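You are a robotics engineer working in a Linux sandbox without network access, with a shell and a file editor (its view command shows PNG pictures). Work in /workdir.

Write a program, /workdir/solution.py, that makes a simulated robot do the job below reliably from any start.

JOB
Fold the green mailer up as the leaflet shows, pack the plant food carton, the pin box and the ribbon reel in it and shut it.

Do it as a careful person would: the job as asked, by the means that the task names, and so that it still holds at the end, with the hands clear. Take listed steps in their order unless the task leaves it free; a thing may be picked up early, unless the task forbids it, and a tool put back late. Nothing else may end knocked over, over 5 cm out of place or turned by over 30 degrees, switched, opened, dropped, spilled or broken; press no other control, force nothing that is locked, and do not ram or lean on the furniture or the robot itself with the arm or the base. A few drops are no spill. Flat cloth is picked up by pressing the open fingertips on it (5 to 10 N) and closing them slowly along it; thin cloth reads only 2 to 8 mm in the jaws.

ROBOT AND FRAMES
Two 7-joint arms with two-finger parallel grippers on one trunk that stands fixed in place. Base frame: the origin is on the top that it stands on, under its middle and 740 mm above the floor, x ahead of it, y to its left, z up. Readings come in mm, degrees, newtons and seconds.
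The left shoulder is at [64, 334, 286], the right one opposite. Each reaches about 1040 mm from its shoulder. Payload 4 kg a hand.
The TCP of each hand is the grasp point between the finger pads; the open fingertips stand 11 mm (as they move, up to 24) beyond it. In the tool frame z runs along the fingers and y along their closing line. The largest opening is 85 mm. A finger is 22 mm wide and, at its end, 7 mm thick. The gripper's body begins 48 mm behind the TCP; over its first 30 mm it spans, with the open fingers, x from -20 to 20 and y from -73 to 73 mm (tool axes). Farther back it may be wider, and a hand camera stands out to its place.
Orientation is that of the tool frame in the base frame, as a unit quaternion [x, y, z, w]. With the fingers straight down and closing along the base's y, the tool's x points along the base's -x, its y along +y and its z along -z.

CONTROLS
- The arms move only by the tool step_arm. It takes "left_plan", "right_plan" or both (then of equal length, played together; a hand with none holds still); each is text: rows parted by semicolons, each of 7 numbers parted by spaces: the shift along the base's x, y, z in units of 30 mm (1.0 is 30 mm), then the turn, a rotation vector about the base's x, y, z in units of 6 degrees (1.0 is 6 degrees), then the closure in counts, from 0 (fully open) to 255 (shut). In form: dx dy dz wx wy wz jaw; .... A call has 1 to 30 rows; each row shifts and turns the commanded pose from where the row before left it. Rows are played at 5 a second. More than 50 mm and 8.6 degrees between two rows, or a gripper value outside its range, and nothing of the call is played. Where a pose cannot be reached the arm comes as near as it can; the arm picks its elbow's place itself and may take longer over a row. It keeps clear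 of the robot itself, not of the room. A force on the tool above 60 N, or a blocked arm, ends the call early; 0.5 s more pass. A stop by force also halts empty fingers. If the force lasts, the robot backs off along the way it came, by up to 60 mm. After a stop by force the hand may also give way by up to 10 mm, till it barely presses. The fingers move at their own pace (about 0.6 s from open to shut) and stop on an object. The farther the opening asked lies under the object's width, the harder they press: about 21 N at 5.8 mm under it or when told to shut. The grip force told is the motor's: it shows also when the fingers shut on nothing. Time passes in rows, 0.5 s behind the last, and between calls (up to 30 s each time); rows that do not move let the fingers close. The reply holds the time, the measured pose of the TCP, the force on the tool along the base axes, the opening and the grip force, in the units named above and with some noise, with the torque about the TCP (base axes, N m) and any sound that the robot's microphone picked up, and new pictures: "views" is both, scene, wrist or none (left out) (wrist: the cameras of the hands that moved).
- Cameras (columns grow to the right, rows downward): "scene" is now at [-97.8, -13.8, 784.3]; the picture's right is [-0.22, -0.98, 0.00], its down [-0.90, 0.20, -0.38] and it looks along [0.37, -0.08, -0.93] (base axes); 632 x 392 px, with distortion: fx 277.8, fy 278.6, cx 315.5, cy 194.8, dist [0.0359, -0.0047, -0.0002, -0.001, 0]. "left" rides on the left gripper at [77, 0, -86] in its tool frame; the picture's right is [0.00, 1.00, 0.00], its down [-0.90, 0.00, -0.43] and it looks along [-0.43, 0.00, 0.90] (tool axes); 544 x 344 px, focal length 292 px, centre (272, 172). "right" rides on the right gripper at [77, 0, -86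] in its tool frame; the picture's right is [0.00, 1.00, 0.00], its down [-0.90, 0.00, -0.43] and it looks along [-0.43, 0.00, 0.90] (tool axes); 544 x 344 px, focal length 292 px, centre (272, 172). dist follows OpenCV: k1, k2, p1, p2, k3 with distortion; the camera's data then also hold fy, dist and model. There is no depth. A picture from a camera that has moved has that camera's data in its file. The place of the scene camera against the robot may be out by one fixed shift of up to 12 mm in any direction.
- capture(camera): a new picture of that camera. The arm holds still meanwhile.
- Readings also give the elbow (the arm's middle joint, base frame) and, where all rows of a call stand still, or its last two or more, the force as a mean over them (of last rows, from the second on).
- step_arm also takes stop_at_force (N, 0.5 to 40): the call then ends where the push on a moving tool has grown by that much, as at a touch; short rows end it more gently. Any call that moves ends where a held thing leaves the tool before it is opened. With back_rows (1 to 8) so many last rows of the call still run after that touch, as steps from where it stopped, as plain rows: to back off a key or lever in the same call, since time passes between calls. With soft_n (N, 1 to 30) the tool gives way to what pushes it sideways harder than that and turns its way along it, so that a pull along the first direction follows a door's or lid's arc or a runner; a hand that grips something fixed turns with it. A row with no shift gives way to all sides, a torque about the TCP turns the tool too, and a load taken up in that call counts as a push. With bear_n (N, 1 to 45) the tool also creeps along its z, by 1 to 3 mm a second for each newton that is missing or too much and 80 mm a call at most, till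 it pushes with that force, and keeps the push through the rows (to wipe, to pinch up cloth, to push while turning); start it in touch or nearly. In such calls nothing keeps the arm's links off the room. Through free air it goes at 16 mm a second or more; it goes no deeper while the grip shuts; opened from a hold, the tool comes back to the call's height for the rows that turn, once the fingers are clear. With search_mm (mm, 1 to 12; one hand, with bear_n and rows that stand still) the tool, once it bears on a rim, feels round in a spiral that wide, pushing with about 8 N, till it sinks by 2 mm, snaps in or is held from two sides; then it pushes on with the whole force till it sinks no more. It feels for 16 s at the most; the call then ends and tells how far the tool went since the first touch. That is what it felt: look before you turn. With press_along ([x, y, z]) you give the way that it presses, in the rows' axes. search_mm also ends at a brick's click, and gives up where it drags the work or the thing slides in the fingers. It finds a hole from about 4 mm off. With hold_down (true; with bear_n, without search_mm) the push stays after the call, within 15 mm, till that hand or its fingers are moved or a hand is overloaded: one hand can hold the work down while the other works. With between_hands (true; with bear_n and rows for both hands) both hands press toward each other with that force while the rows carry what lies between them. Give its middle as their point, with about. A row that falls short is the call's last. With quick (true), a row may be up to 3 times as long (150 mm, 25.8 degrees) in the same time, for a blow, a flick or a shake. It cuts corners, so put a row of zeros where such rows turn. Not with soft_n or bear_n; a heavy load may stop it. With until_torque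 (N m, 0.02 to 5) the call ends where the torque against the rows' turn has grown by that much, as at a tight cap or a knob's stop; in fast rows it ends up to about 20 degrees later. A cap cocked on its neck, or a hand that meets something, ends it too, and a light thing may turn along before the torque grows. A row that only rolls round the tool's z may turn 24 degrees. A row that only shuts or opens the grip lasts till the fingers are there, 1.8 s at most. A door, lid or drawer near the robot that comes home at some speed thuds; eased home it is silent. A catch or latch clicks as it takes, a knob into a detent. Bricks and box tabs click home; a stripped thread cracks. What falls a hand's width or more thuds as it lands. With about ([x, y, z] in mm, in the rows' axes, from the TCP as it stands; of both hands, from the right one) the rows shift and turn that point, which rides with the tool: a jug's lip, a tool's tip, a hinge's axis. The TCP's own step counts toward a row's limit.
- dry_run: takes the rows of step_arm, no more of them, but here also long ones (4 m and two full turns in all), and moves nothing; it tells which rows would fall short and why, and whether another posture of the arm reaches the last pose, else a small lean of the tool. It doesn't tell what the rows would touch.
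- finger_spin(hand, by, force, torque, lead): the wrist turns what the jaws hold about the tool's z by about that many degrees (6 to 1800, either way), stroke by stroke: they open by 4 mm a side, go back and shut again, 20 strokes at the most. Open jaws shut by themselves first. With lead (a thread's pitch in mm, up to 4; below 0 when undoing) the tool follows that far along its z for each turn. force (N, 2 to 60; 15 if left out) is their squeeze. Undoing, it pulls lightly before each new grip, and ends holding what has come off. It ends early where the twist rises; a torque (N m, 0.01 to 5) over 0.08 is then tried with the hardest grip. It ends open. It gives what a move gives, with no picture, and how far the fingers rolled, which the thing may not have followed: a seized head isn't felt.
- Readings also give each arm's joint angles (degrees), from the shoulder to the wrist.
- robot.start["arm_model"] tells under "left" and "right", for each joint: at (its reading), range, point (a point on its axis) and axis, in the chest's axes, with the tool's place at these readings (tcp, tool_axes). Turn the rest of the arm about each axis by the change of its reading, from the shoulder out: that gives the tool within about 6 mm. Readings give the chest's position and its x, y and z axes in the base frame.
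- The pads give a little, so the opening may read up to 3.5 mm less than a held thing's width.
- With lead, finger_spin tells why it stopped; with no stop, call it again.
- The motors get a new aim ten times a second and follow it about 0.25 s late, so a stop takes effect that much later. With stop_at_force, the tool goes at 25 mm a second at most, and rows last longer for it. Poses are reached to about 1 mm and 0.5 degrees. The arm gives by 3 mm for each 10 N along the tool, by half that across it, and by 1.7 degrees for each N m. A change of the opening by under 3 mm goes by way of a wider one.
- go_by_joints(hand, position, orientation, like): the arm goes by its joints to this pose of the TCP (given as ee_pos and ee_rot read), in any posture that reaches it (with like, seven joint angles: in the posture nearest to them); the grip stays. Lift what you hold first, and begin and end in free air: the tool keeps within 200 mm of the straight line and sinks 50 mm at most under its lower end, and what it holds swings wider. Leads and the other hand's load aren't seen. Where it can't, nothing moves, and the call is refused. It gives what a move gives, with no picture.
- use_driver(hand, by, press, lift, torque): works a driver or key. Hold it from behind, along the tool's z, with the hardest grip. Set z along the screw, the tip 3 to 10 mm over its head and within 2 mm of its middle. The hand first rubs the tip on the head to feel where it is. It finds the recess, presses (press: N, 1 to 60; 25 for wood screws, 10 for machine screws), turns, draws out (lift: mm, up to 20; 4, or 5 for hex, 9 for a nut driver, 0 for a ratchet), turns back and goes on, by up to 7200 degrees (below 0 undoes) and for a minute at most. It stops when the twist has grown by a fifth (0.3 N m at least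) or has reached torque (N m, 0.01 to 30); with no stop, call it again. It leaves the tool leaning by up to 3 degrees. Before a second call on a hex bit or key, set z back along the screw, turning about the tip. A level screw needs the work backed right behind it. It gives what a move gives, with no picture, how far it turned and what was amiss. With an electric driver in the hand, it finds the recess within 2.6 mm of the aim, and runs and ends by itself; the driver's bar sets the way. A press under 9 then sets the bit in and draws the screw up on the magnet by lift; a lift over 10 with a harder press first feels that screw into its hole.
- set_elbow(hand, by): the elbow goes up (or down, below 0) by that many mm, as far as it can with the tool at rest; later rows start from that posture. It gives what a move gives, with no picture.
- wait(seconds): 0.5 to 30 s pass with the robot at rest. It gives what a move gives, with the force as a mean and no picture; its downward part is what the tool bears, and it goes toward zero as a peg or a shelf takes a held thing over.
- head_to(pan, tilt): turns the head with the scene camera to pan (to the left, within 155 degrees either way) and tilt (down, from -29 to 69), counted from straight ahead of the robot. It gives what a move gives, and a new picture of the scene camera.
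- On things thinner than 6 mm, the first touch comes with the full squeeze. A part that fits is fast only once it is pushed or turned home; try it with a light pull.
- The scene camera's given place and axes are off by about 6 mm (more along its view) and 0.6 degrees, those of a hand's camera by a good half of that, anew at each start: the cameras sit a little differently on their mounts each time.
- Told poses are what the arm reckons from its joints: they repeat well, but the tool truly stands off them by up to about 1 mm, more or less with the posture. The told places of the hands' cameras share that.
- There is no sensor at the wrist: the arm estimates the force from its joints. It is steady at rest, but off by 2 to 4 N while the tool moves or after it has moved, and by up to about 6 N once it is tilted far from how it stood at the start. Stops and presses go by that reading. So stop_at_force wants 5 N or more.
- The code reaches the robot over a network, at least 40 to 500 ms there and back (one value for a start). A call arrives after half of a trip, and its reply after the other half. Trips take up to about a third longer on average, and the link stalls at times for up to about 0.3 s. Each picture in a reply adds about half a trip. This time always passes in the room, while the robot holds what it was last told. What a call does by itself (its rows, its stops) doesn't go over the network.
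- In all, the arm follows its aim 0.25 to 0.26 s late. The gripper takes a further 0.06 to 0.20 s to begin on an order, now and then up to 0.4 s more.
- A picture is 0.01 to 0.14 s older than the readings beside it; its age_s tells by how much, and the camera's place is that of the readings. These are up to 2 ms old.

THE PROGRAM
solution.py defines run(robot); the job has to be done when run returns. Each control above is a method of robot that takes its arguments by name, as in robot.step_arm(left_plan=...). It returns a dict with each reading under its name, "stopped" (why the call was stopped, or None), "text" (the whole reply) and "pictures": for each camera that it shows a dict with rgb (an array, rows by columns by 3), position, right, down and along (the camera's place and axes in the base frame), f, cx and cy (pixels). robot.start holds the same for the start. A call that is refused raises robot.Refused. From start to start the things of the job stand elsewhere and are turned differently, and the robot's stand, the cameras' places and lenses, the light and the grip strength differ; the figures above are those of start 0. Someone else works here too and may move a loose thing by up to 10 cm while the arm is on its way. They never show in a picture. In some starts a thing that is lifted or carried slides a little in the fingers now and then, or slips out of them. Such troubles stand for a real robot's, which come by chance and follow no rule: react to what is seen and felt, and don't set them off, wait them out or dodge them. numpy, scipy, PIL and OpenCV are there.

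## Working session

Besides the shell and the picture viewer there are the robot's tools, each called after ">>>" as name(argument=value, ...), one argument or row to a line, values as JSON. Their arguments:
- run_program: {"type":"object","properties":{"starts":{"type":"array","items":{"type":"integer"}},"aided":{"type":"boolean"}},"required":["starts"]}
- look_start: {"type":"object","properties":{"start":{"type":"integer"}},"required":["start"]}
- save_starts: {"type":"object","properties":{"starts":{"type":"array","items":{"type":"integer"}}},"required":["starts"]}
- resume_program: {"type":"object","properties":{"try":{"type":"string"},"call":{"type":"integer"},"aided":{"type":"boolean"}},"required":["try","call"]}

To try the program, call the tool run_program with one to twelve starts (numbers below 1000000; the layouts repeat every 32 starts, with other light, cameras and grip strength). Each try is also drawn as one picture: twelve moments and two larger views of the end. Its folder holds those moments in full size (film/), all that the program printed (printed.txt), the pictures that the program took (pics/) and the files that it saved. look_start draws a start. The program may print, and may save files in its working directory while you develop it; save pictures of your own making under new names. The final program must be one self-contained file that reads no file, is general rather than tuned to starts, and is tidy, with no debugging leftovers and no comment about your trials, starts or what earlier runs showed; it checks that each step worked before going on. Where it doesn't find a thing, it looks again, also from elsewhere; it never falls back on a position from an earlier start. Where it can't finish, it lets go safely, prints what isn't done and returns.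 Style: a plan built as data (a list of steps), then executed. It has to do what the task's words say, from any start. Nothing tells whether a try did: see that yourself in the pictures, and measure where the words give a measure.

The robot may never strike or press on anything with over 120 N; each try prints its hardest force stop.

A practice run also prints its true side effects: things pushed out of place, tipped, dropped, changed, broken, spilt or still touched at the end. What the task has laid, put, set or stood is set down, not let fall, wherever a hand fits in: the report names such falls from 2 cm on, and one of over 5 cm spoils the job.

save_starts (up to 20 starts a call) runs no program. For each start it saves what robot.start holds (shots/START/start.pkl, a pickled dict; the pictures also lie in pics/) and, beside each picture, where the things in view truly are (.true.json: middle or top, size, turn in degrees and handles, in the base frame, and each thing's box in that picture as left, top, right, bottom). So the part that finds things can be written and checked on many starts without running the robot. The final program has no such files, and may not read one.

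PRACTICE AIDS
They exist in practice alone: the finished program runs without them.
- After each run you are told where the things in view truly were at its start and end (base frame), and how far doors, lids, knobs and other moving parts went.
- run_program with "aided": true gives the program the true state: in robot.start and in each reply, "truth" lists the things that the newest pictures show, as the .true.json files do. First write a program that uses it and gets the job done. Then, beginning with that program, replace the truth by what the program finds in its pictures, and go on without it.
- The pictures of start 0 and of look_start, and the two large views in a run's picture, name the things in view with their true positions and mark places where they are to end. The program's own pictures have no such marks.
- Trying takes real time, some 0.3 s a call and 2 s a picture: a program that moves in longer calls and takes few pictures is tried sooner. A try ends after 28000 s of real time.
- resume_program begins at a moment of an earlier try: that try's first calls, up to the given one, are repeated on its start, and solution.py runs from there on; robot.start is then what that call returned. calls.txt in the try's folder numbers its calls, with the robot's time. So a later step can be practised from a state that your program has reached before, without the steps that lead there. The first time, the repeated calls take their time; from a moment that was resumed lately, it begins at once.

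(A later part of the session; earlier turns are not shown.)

```bash
cd /workdir && cat my/t16.py; for d in runs/075_*; do echo "== $d"; cat $d/printed.txt | tail -6; done; tail -150 solution.py
```

```text
import sys,glob,json,cv2,numpy as np
def leaf(l):
    for f in glob.glob(f'/workdir/shots/{l}/pics/*.true.json'):
        d=json.load(open(f)); d=d if isinstance(d,list) else d.get('things',d.get('truth'))
        for t in d:
            if t['name']=='leaflet': return t
for d in sorted(sum((glob.glob(f'/workdir/runs/{p}') for p in sys.argv[1:]),[])):
    l=int(d.split('start')[1])%32; t=leaf(l)
    if not t or t['centre'][0]<200: continue
    fs=sorted(glob.glob(d+'/pics/*scene.png'))[1:]
    c=json.load(open(fs[0][:-3]+'json')); p=np.array(t['centre'])-c['position']; z=p@c['along']
    u,v=c['cx']+c['f']*(p@c['right'])/z,c['cy']+c['f']*(p@c['down'])/z
    a=cv2.imread(fs[0],0); m=np.zeros_like(a); cv2.circle(m,(int(u),int(v)),58,255,-1)
    pts=cv2.goodFeaturesToTrack(a,60,0.05,6,mask=m)[:,0].astype(int); pts=pts[(pts[:,1]>7)]
    out=[];last=np.zeros(2)
    for f in fs[1:]:
        if abs(np.array(json.load(open(f[:-3]+'json'))['along'])-c['along']).max()>0.02: continue
        b=cv2.copyMakeBorder(cv2.imread(f,0),40,40,40,40,0); ds=[]
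        for x,y in pts:
            r=cv2.matchTemplate(b[y+40-37:y+40+38,x+40-37:x+40+38],a[y-7:y+8,x-7:x+8],cv2.TM_CCOEFF_NORMED)
            if r.max()>0.9: ds.append(np.array(np.unravel_index(r.argmax(),r.shape))[::-1]-30)
        if len(ds)<6: continue
        s=np.median(ds,axis=0)*z/c['f']
        if np.abs(s-last).max()>4: out.append(f"{f.split('/')[-1][:3]}({prev}):{s.round().astype(int).tolist()}"); last=s
        prev=f.split('/')[-1][:3]
    print(d[14:],l,t['centre'][:2],*out)
== runs/075_start3372
The mailer is folded, packed and shut.
== runs/075_start3373
pack the plant food carton: stopped in row 19 (right hand): the held thing left the tool; the commanded pose is now the measured one
The mailer is folded, packed and shut.
== runs/075_start3374
The mailer is folded, packed and shut.
== runs/075_start3375
The mailer is folded, packed and shut.
== runs/075_start3376
The mailer is folded, packed and shut.
== runs/075_start3378
The mailer is folded, packed and shut.
== runs/075_start3379
The mailer is folded, packed and shut.
== runs/075_start3380
The mailer is folded, packed and shut.
== runs/075_start3382
The mailer is folded, packed and shut.
== runs/075_start3383
The mailer is folded, packed and shut.
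== runs/075_start3385
The mailer is folded, packed and shut.
== runs/075_start3386
slide the blank to the middle: a pose was out of reach
The mailer is folded, packed and shut.
        """One hand pushes the wall up and keeps it there till the other has taken its far ear."""
        self.work_on(["back wall"], (0, 15, 30, 45, 84))
        self.play(side, raising_back_wall(side, max(self.mailer["back wall"], 0) if self.attempt else 0))
        self.mailer.expect("lid", 0, 4)
        self.read_mailer(self.views())
        self.work_on(["back wall"], range(0, 100, 7))
        if self.mailer["back wall"] < 60:
            raise Trouble("the back wall did not come up")
        del self.holds[-side]
        self.follow(-side, leaving_floor(-side))
        self.take_hold("raised ear", -side)
        pusher = self.rig.aim[side].seen_from(self.mailer.place)
        self.follow(side, [[pusher.shifted(0, -8, 30), pusher.shifted(100 * side, -30, 70)]])
        self.rig.press(-side, HOLDS["raised ear", -side].force)
        return self.measure("back wall") > 76

    def fold_side(self, side):
        """Roll the side wall in over the ears; its two tabs click into the floor."""
        outer, _, inner = creases = SIDE_WALL[side]
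        if self.mailer[outer] < 12 and self.mailer[inner] < 19 and not self.crease_inner_wall(side):
            return False
        if self.mailer[outer] < 80:
            self.work_on(creases, SIDE_SHAPES)
            raising = raising_side if self.mailer[outer] < 40 else raising_sprung_side
            self.play(side, raising(side) + rolling_side_in(side))
            self.rig.pinch_lightly(side, 11.2, 10)      # squeezed harder, the layers cannot slide
            self.follow(side, pushing_side_home(side, self.rig.aim[side].width))
            self.look()
        if self.mailer[outer] < 80 or not self.seat_sides(side) or self.rig.clicks < 2:
            return False
        for name, angle in LOCKED_SIDE.items():
            self.mailer.expect(part(side, name), angle, 0.5)
        return True

    def seat_sides(self, *sides):
        """Press on the top of rolled side walls, which pushes their tabs right home."""
        for side in sides:
            self.work_on(SIDE_WALL[side], SIDE_SHAPES)
            down, up = seating_side(side)
            self.play(side, [down])
            self.rig.press(side, 31)
            self.follow(side, [up])
            self.look()
        return all(self.mailer[SIDE_WALL[side][0]] >= 80 for side in sides)

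    # ---- packing

    def packing_grasp(self, good, place=None, box=None):
        def way_in(side, lean):
            x, y, _ = to_local(box.place, vec(*place[:2], 0))
            path = [way.at(box.place) for way in lowering_in(side if side * x > -30 else -side, good, lean)]
            over_the_lid, clears_the_rim = side * x < 100 and y > 60, 0 <= lean <= 20 + good.level / 1.8
            return spaces[side].cost(path).max() + 12 * over_the_lid if clears_the_rim else np.inf, path

        box, place = box or self.mailer, self.lying[good] if place is None else place
        spaces = {side: Space(self.room, side, (), self.arm_aside(-side)) for side in HAND}
        return self.best_grasp(good, place, way_in, box)

    def pack(self, good):
        """Lay a good on the stack in the middle of the box."""
        if good not in self.lying:
            if self.is_packed(good):
                return True
            self.find([good])
        if self.packing_grasp(good).cost > 10:
            self.park(good)
        self.transfer(good, self.packing_grasp)
        return self.is_packed(good)

    def is_packed(self, good):
        views = self.look()
        inside = np.mgrid[-70:71:5, -42:43:4, 0:1].reshape(3, -1).T + UP * (good.level + good.HEIGHT)
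        shows = [view.label_at(to_base(self.mailer.place, inside)) == good.colour for view in views[1:]]
        return np.any(shows, axis=0).mean() * 140 * 84 > 0.3 * good.length * good.width

    # ---- shutting

    def lid_point(self, distance):
        """Where the lid stands (mailer's frame) at this distance from its hinge."""
        rotations, shifts = self.mailer.frames()
        lid = INDEX["lid"]
        return to_local(self.mailer.place, rotations[lid] @ (BLANK.hinges[lid] + vec(0, distance, 0)) + shifts[lid])

    def fold_wing(self, side):
        wing = part(side, "wing")
        self.work_on([wing])
        self.play(side, sweeping_wing(side, self.lid_point(52)[1], self.mailer[wing] < 30))
        return self.measure(wing) > 88 - 2 * self.attempt

    def fold_tuck(self, side):
        self.work_on(["lid", "tuck"], itertools.product(range(-12, 13, 6), range(0, 80, 10)))
        lean = self.mailer["back wall"] + self.mailer["lid"] - 90
        self.play(side, bending_tuck(side, self.lid_point(0)[1], lean))
        return self.measure("tuck") > 28

    def shut_lid(self, side):
        shut = 180 - self.mailer["back wall"]
        self.work_on(["lid", "tuck"], itertools.product(shut - vec(0, *range(16, 100, 7)), (86, 30, 44, 58)))
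        if self.mailer["lid"] < 70 or self.mailer["tuck"] < 75:
            if self.mailer["lid"] > 35:
                self.play(side, reopening_lid(side))
            self.play(side, shutting_lid(side))
        self.play(side, pressing_lid(side))
        self.let_go(-side)
        self.look(lambda s: watching(s) if s == side else watching_from_aside(s))
        return self.mailer["lid"] > shut - 10 and self.mailer["tuck"] > 75

    def stand_clear(self):
        if self.room:
            self.go_aside(*(side for side in HAND if side not in self.loads))
        return True


Step = namedtuple("Step", "title hold action arguments tries", defaults=((), 4))

PLAN = [
    Step("look the bench over", None, Job.survey),
    Step("make room on the bench", None, Job.clear_bench, tries=8),
    Step("slide the blank to the middle", None, Job.slide_blank),
    Step("fold the front wall up", ("floor corner", 1), Job.fold_front_wall, [-1]),
    Step("fold the first front ear in", ("floor corner", 1), Job.fold_front_ear, [-1]),
    Step("crease the first inner wall", ("floor corner", 1), Job.crease_inner_wall, [-1]),
    Step("fold the first back ear in", ("floor corner", 1), Job.fold_back_ear, [-1]),
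    Step("fold the second front ear in", ("floor corner", -1), Job.fold_front_ear, [1]),
    Step("set the front wall upright", ("floor corner", -1), Job.right_front_wall, [1]),
    Step("crease the second inner wall", ("floor corner", -1), Job.crease_inner_wall, [1]),
    Step("fold the second back ear in", ("floor corner", -1), Job.fold_back_ear, [1]),
    Step("slide the lid out from under the mast", None, Job.carry, ["back ear", 1, "gap"]),
    Step("fold the back wall up", ("floor", -1), Job.raise_back_wall, [1]),
    Step("roll the first side wall in", ("raised ear", -1), Job.fold_side, [1]),
    Step("slide the box to the middle", None, Job.carry, ["wall", 1, "packing"]),
    Step("roll the second side wall in", ("wall", 1), Job.fold_side, [-1]),
    *(Step(f"pack the {good.name}", None, Job.pack, [good], tries=7) for good in GOODS),
    Step("fold the first wing in", ("wall's end", 1), Job.fold_wing, [-1]),
    Step("fold the second wing in", ("wall's end", -1), Job.fold_wing, [1]),
    Step("press the side walls home", None, Job.seat_sides, [1, -1]),
    Step("fold the tuck flap", ("wall's top", -1), Job.fold_tuck, [1]),
    Step("shut the lid", ("wall's top", -1), Job.shut_lid, [1]),
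    Step("take the hands away", None, Job.stand_clear),
]


def run(robot):
    job = Job(robot)
    for n, step in enumerate(PLAN):
        if not job.accomplish(step):
            job.give_up()
            print("Not done:", "; ".join(step.title for step in PLAN[n:]))
            return
    print("The mailer is folded, packed and shut.")
```

View /workdir/runs/075_start3373/film.png

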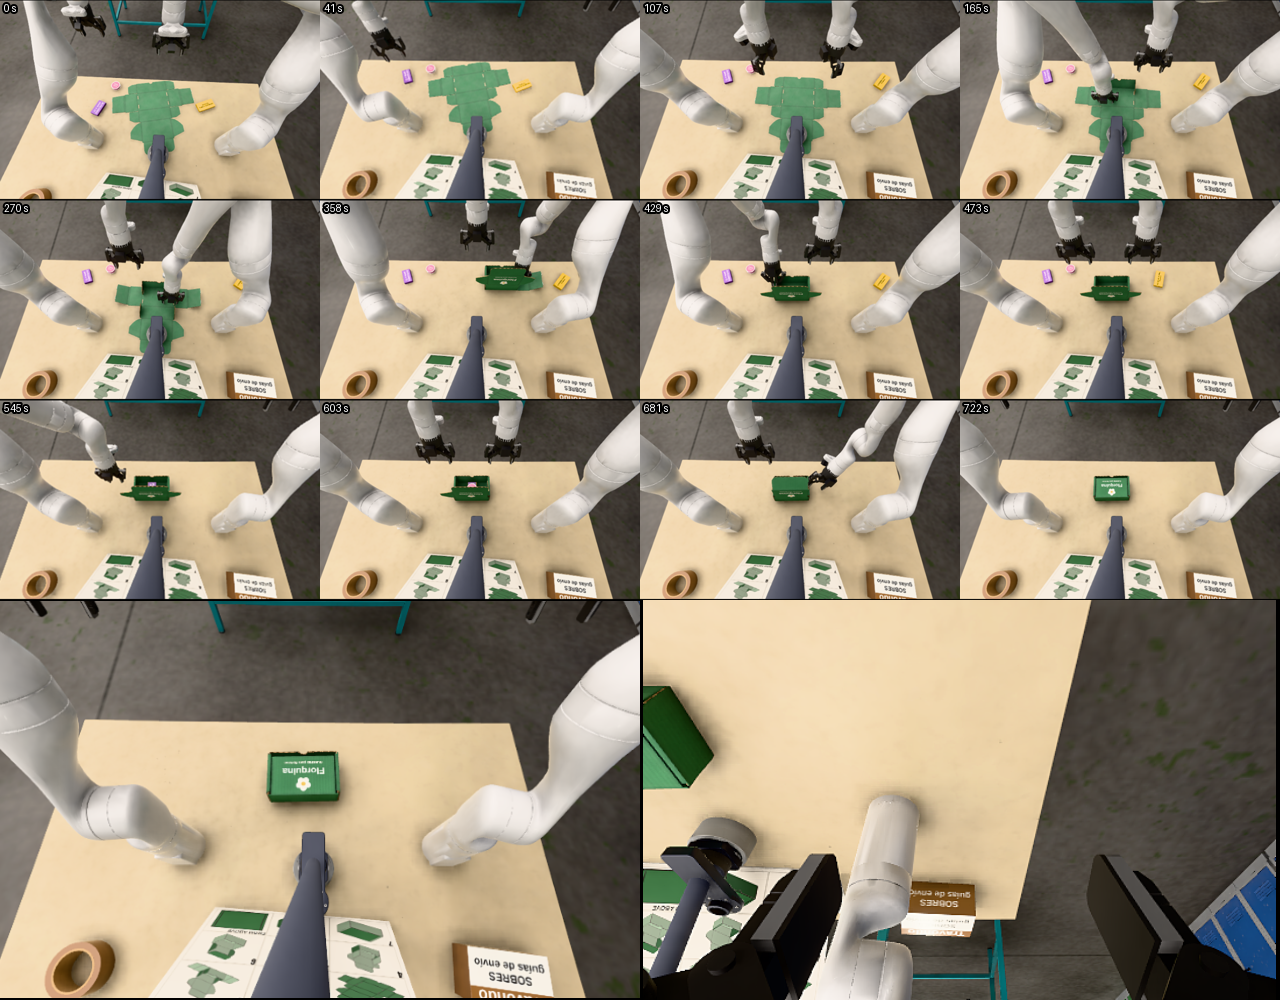

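View /workdir/runs/075_start3386/film.png

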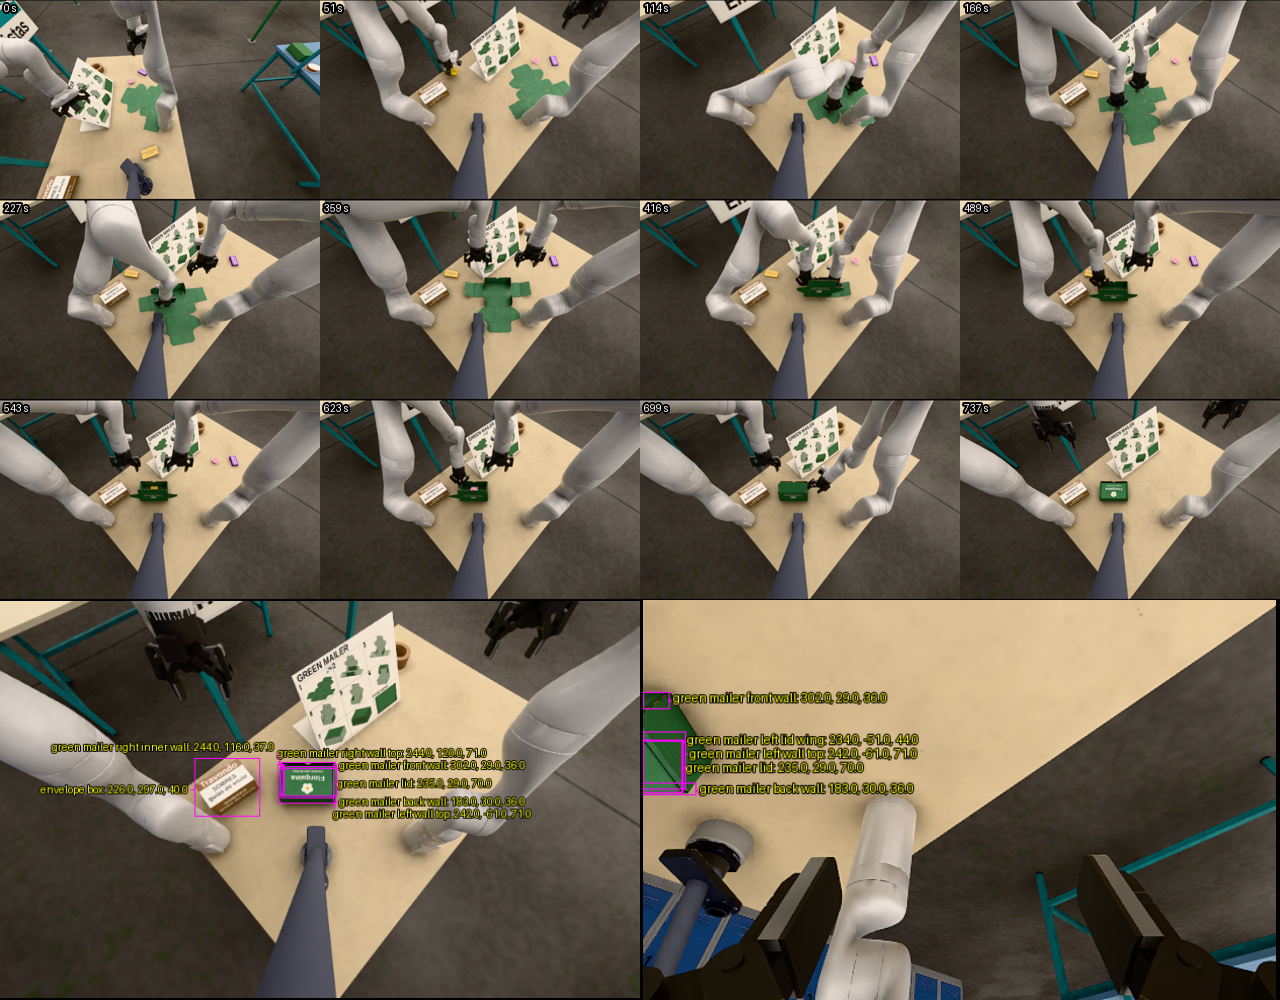

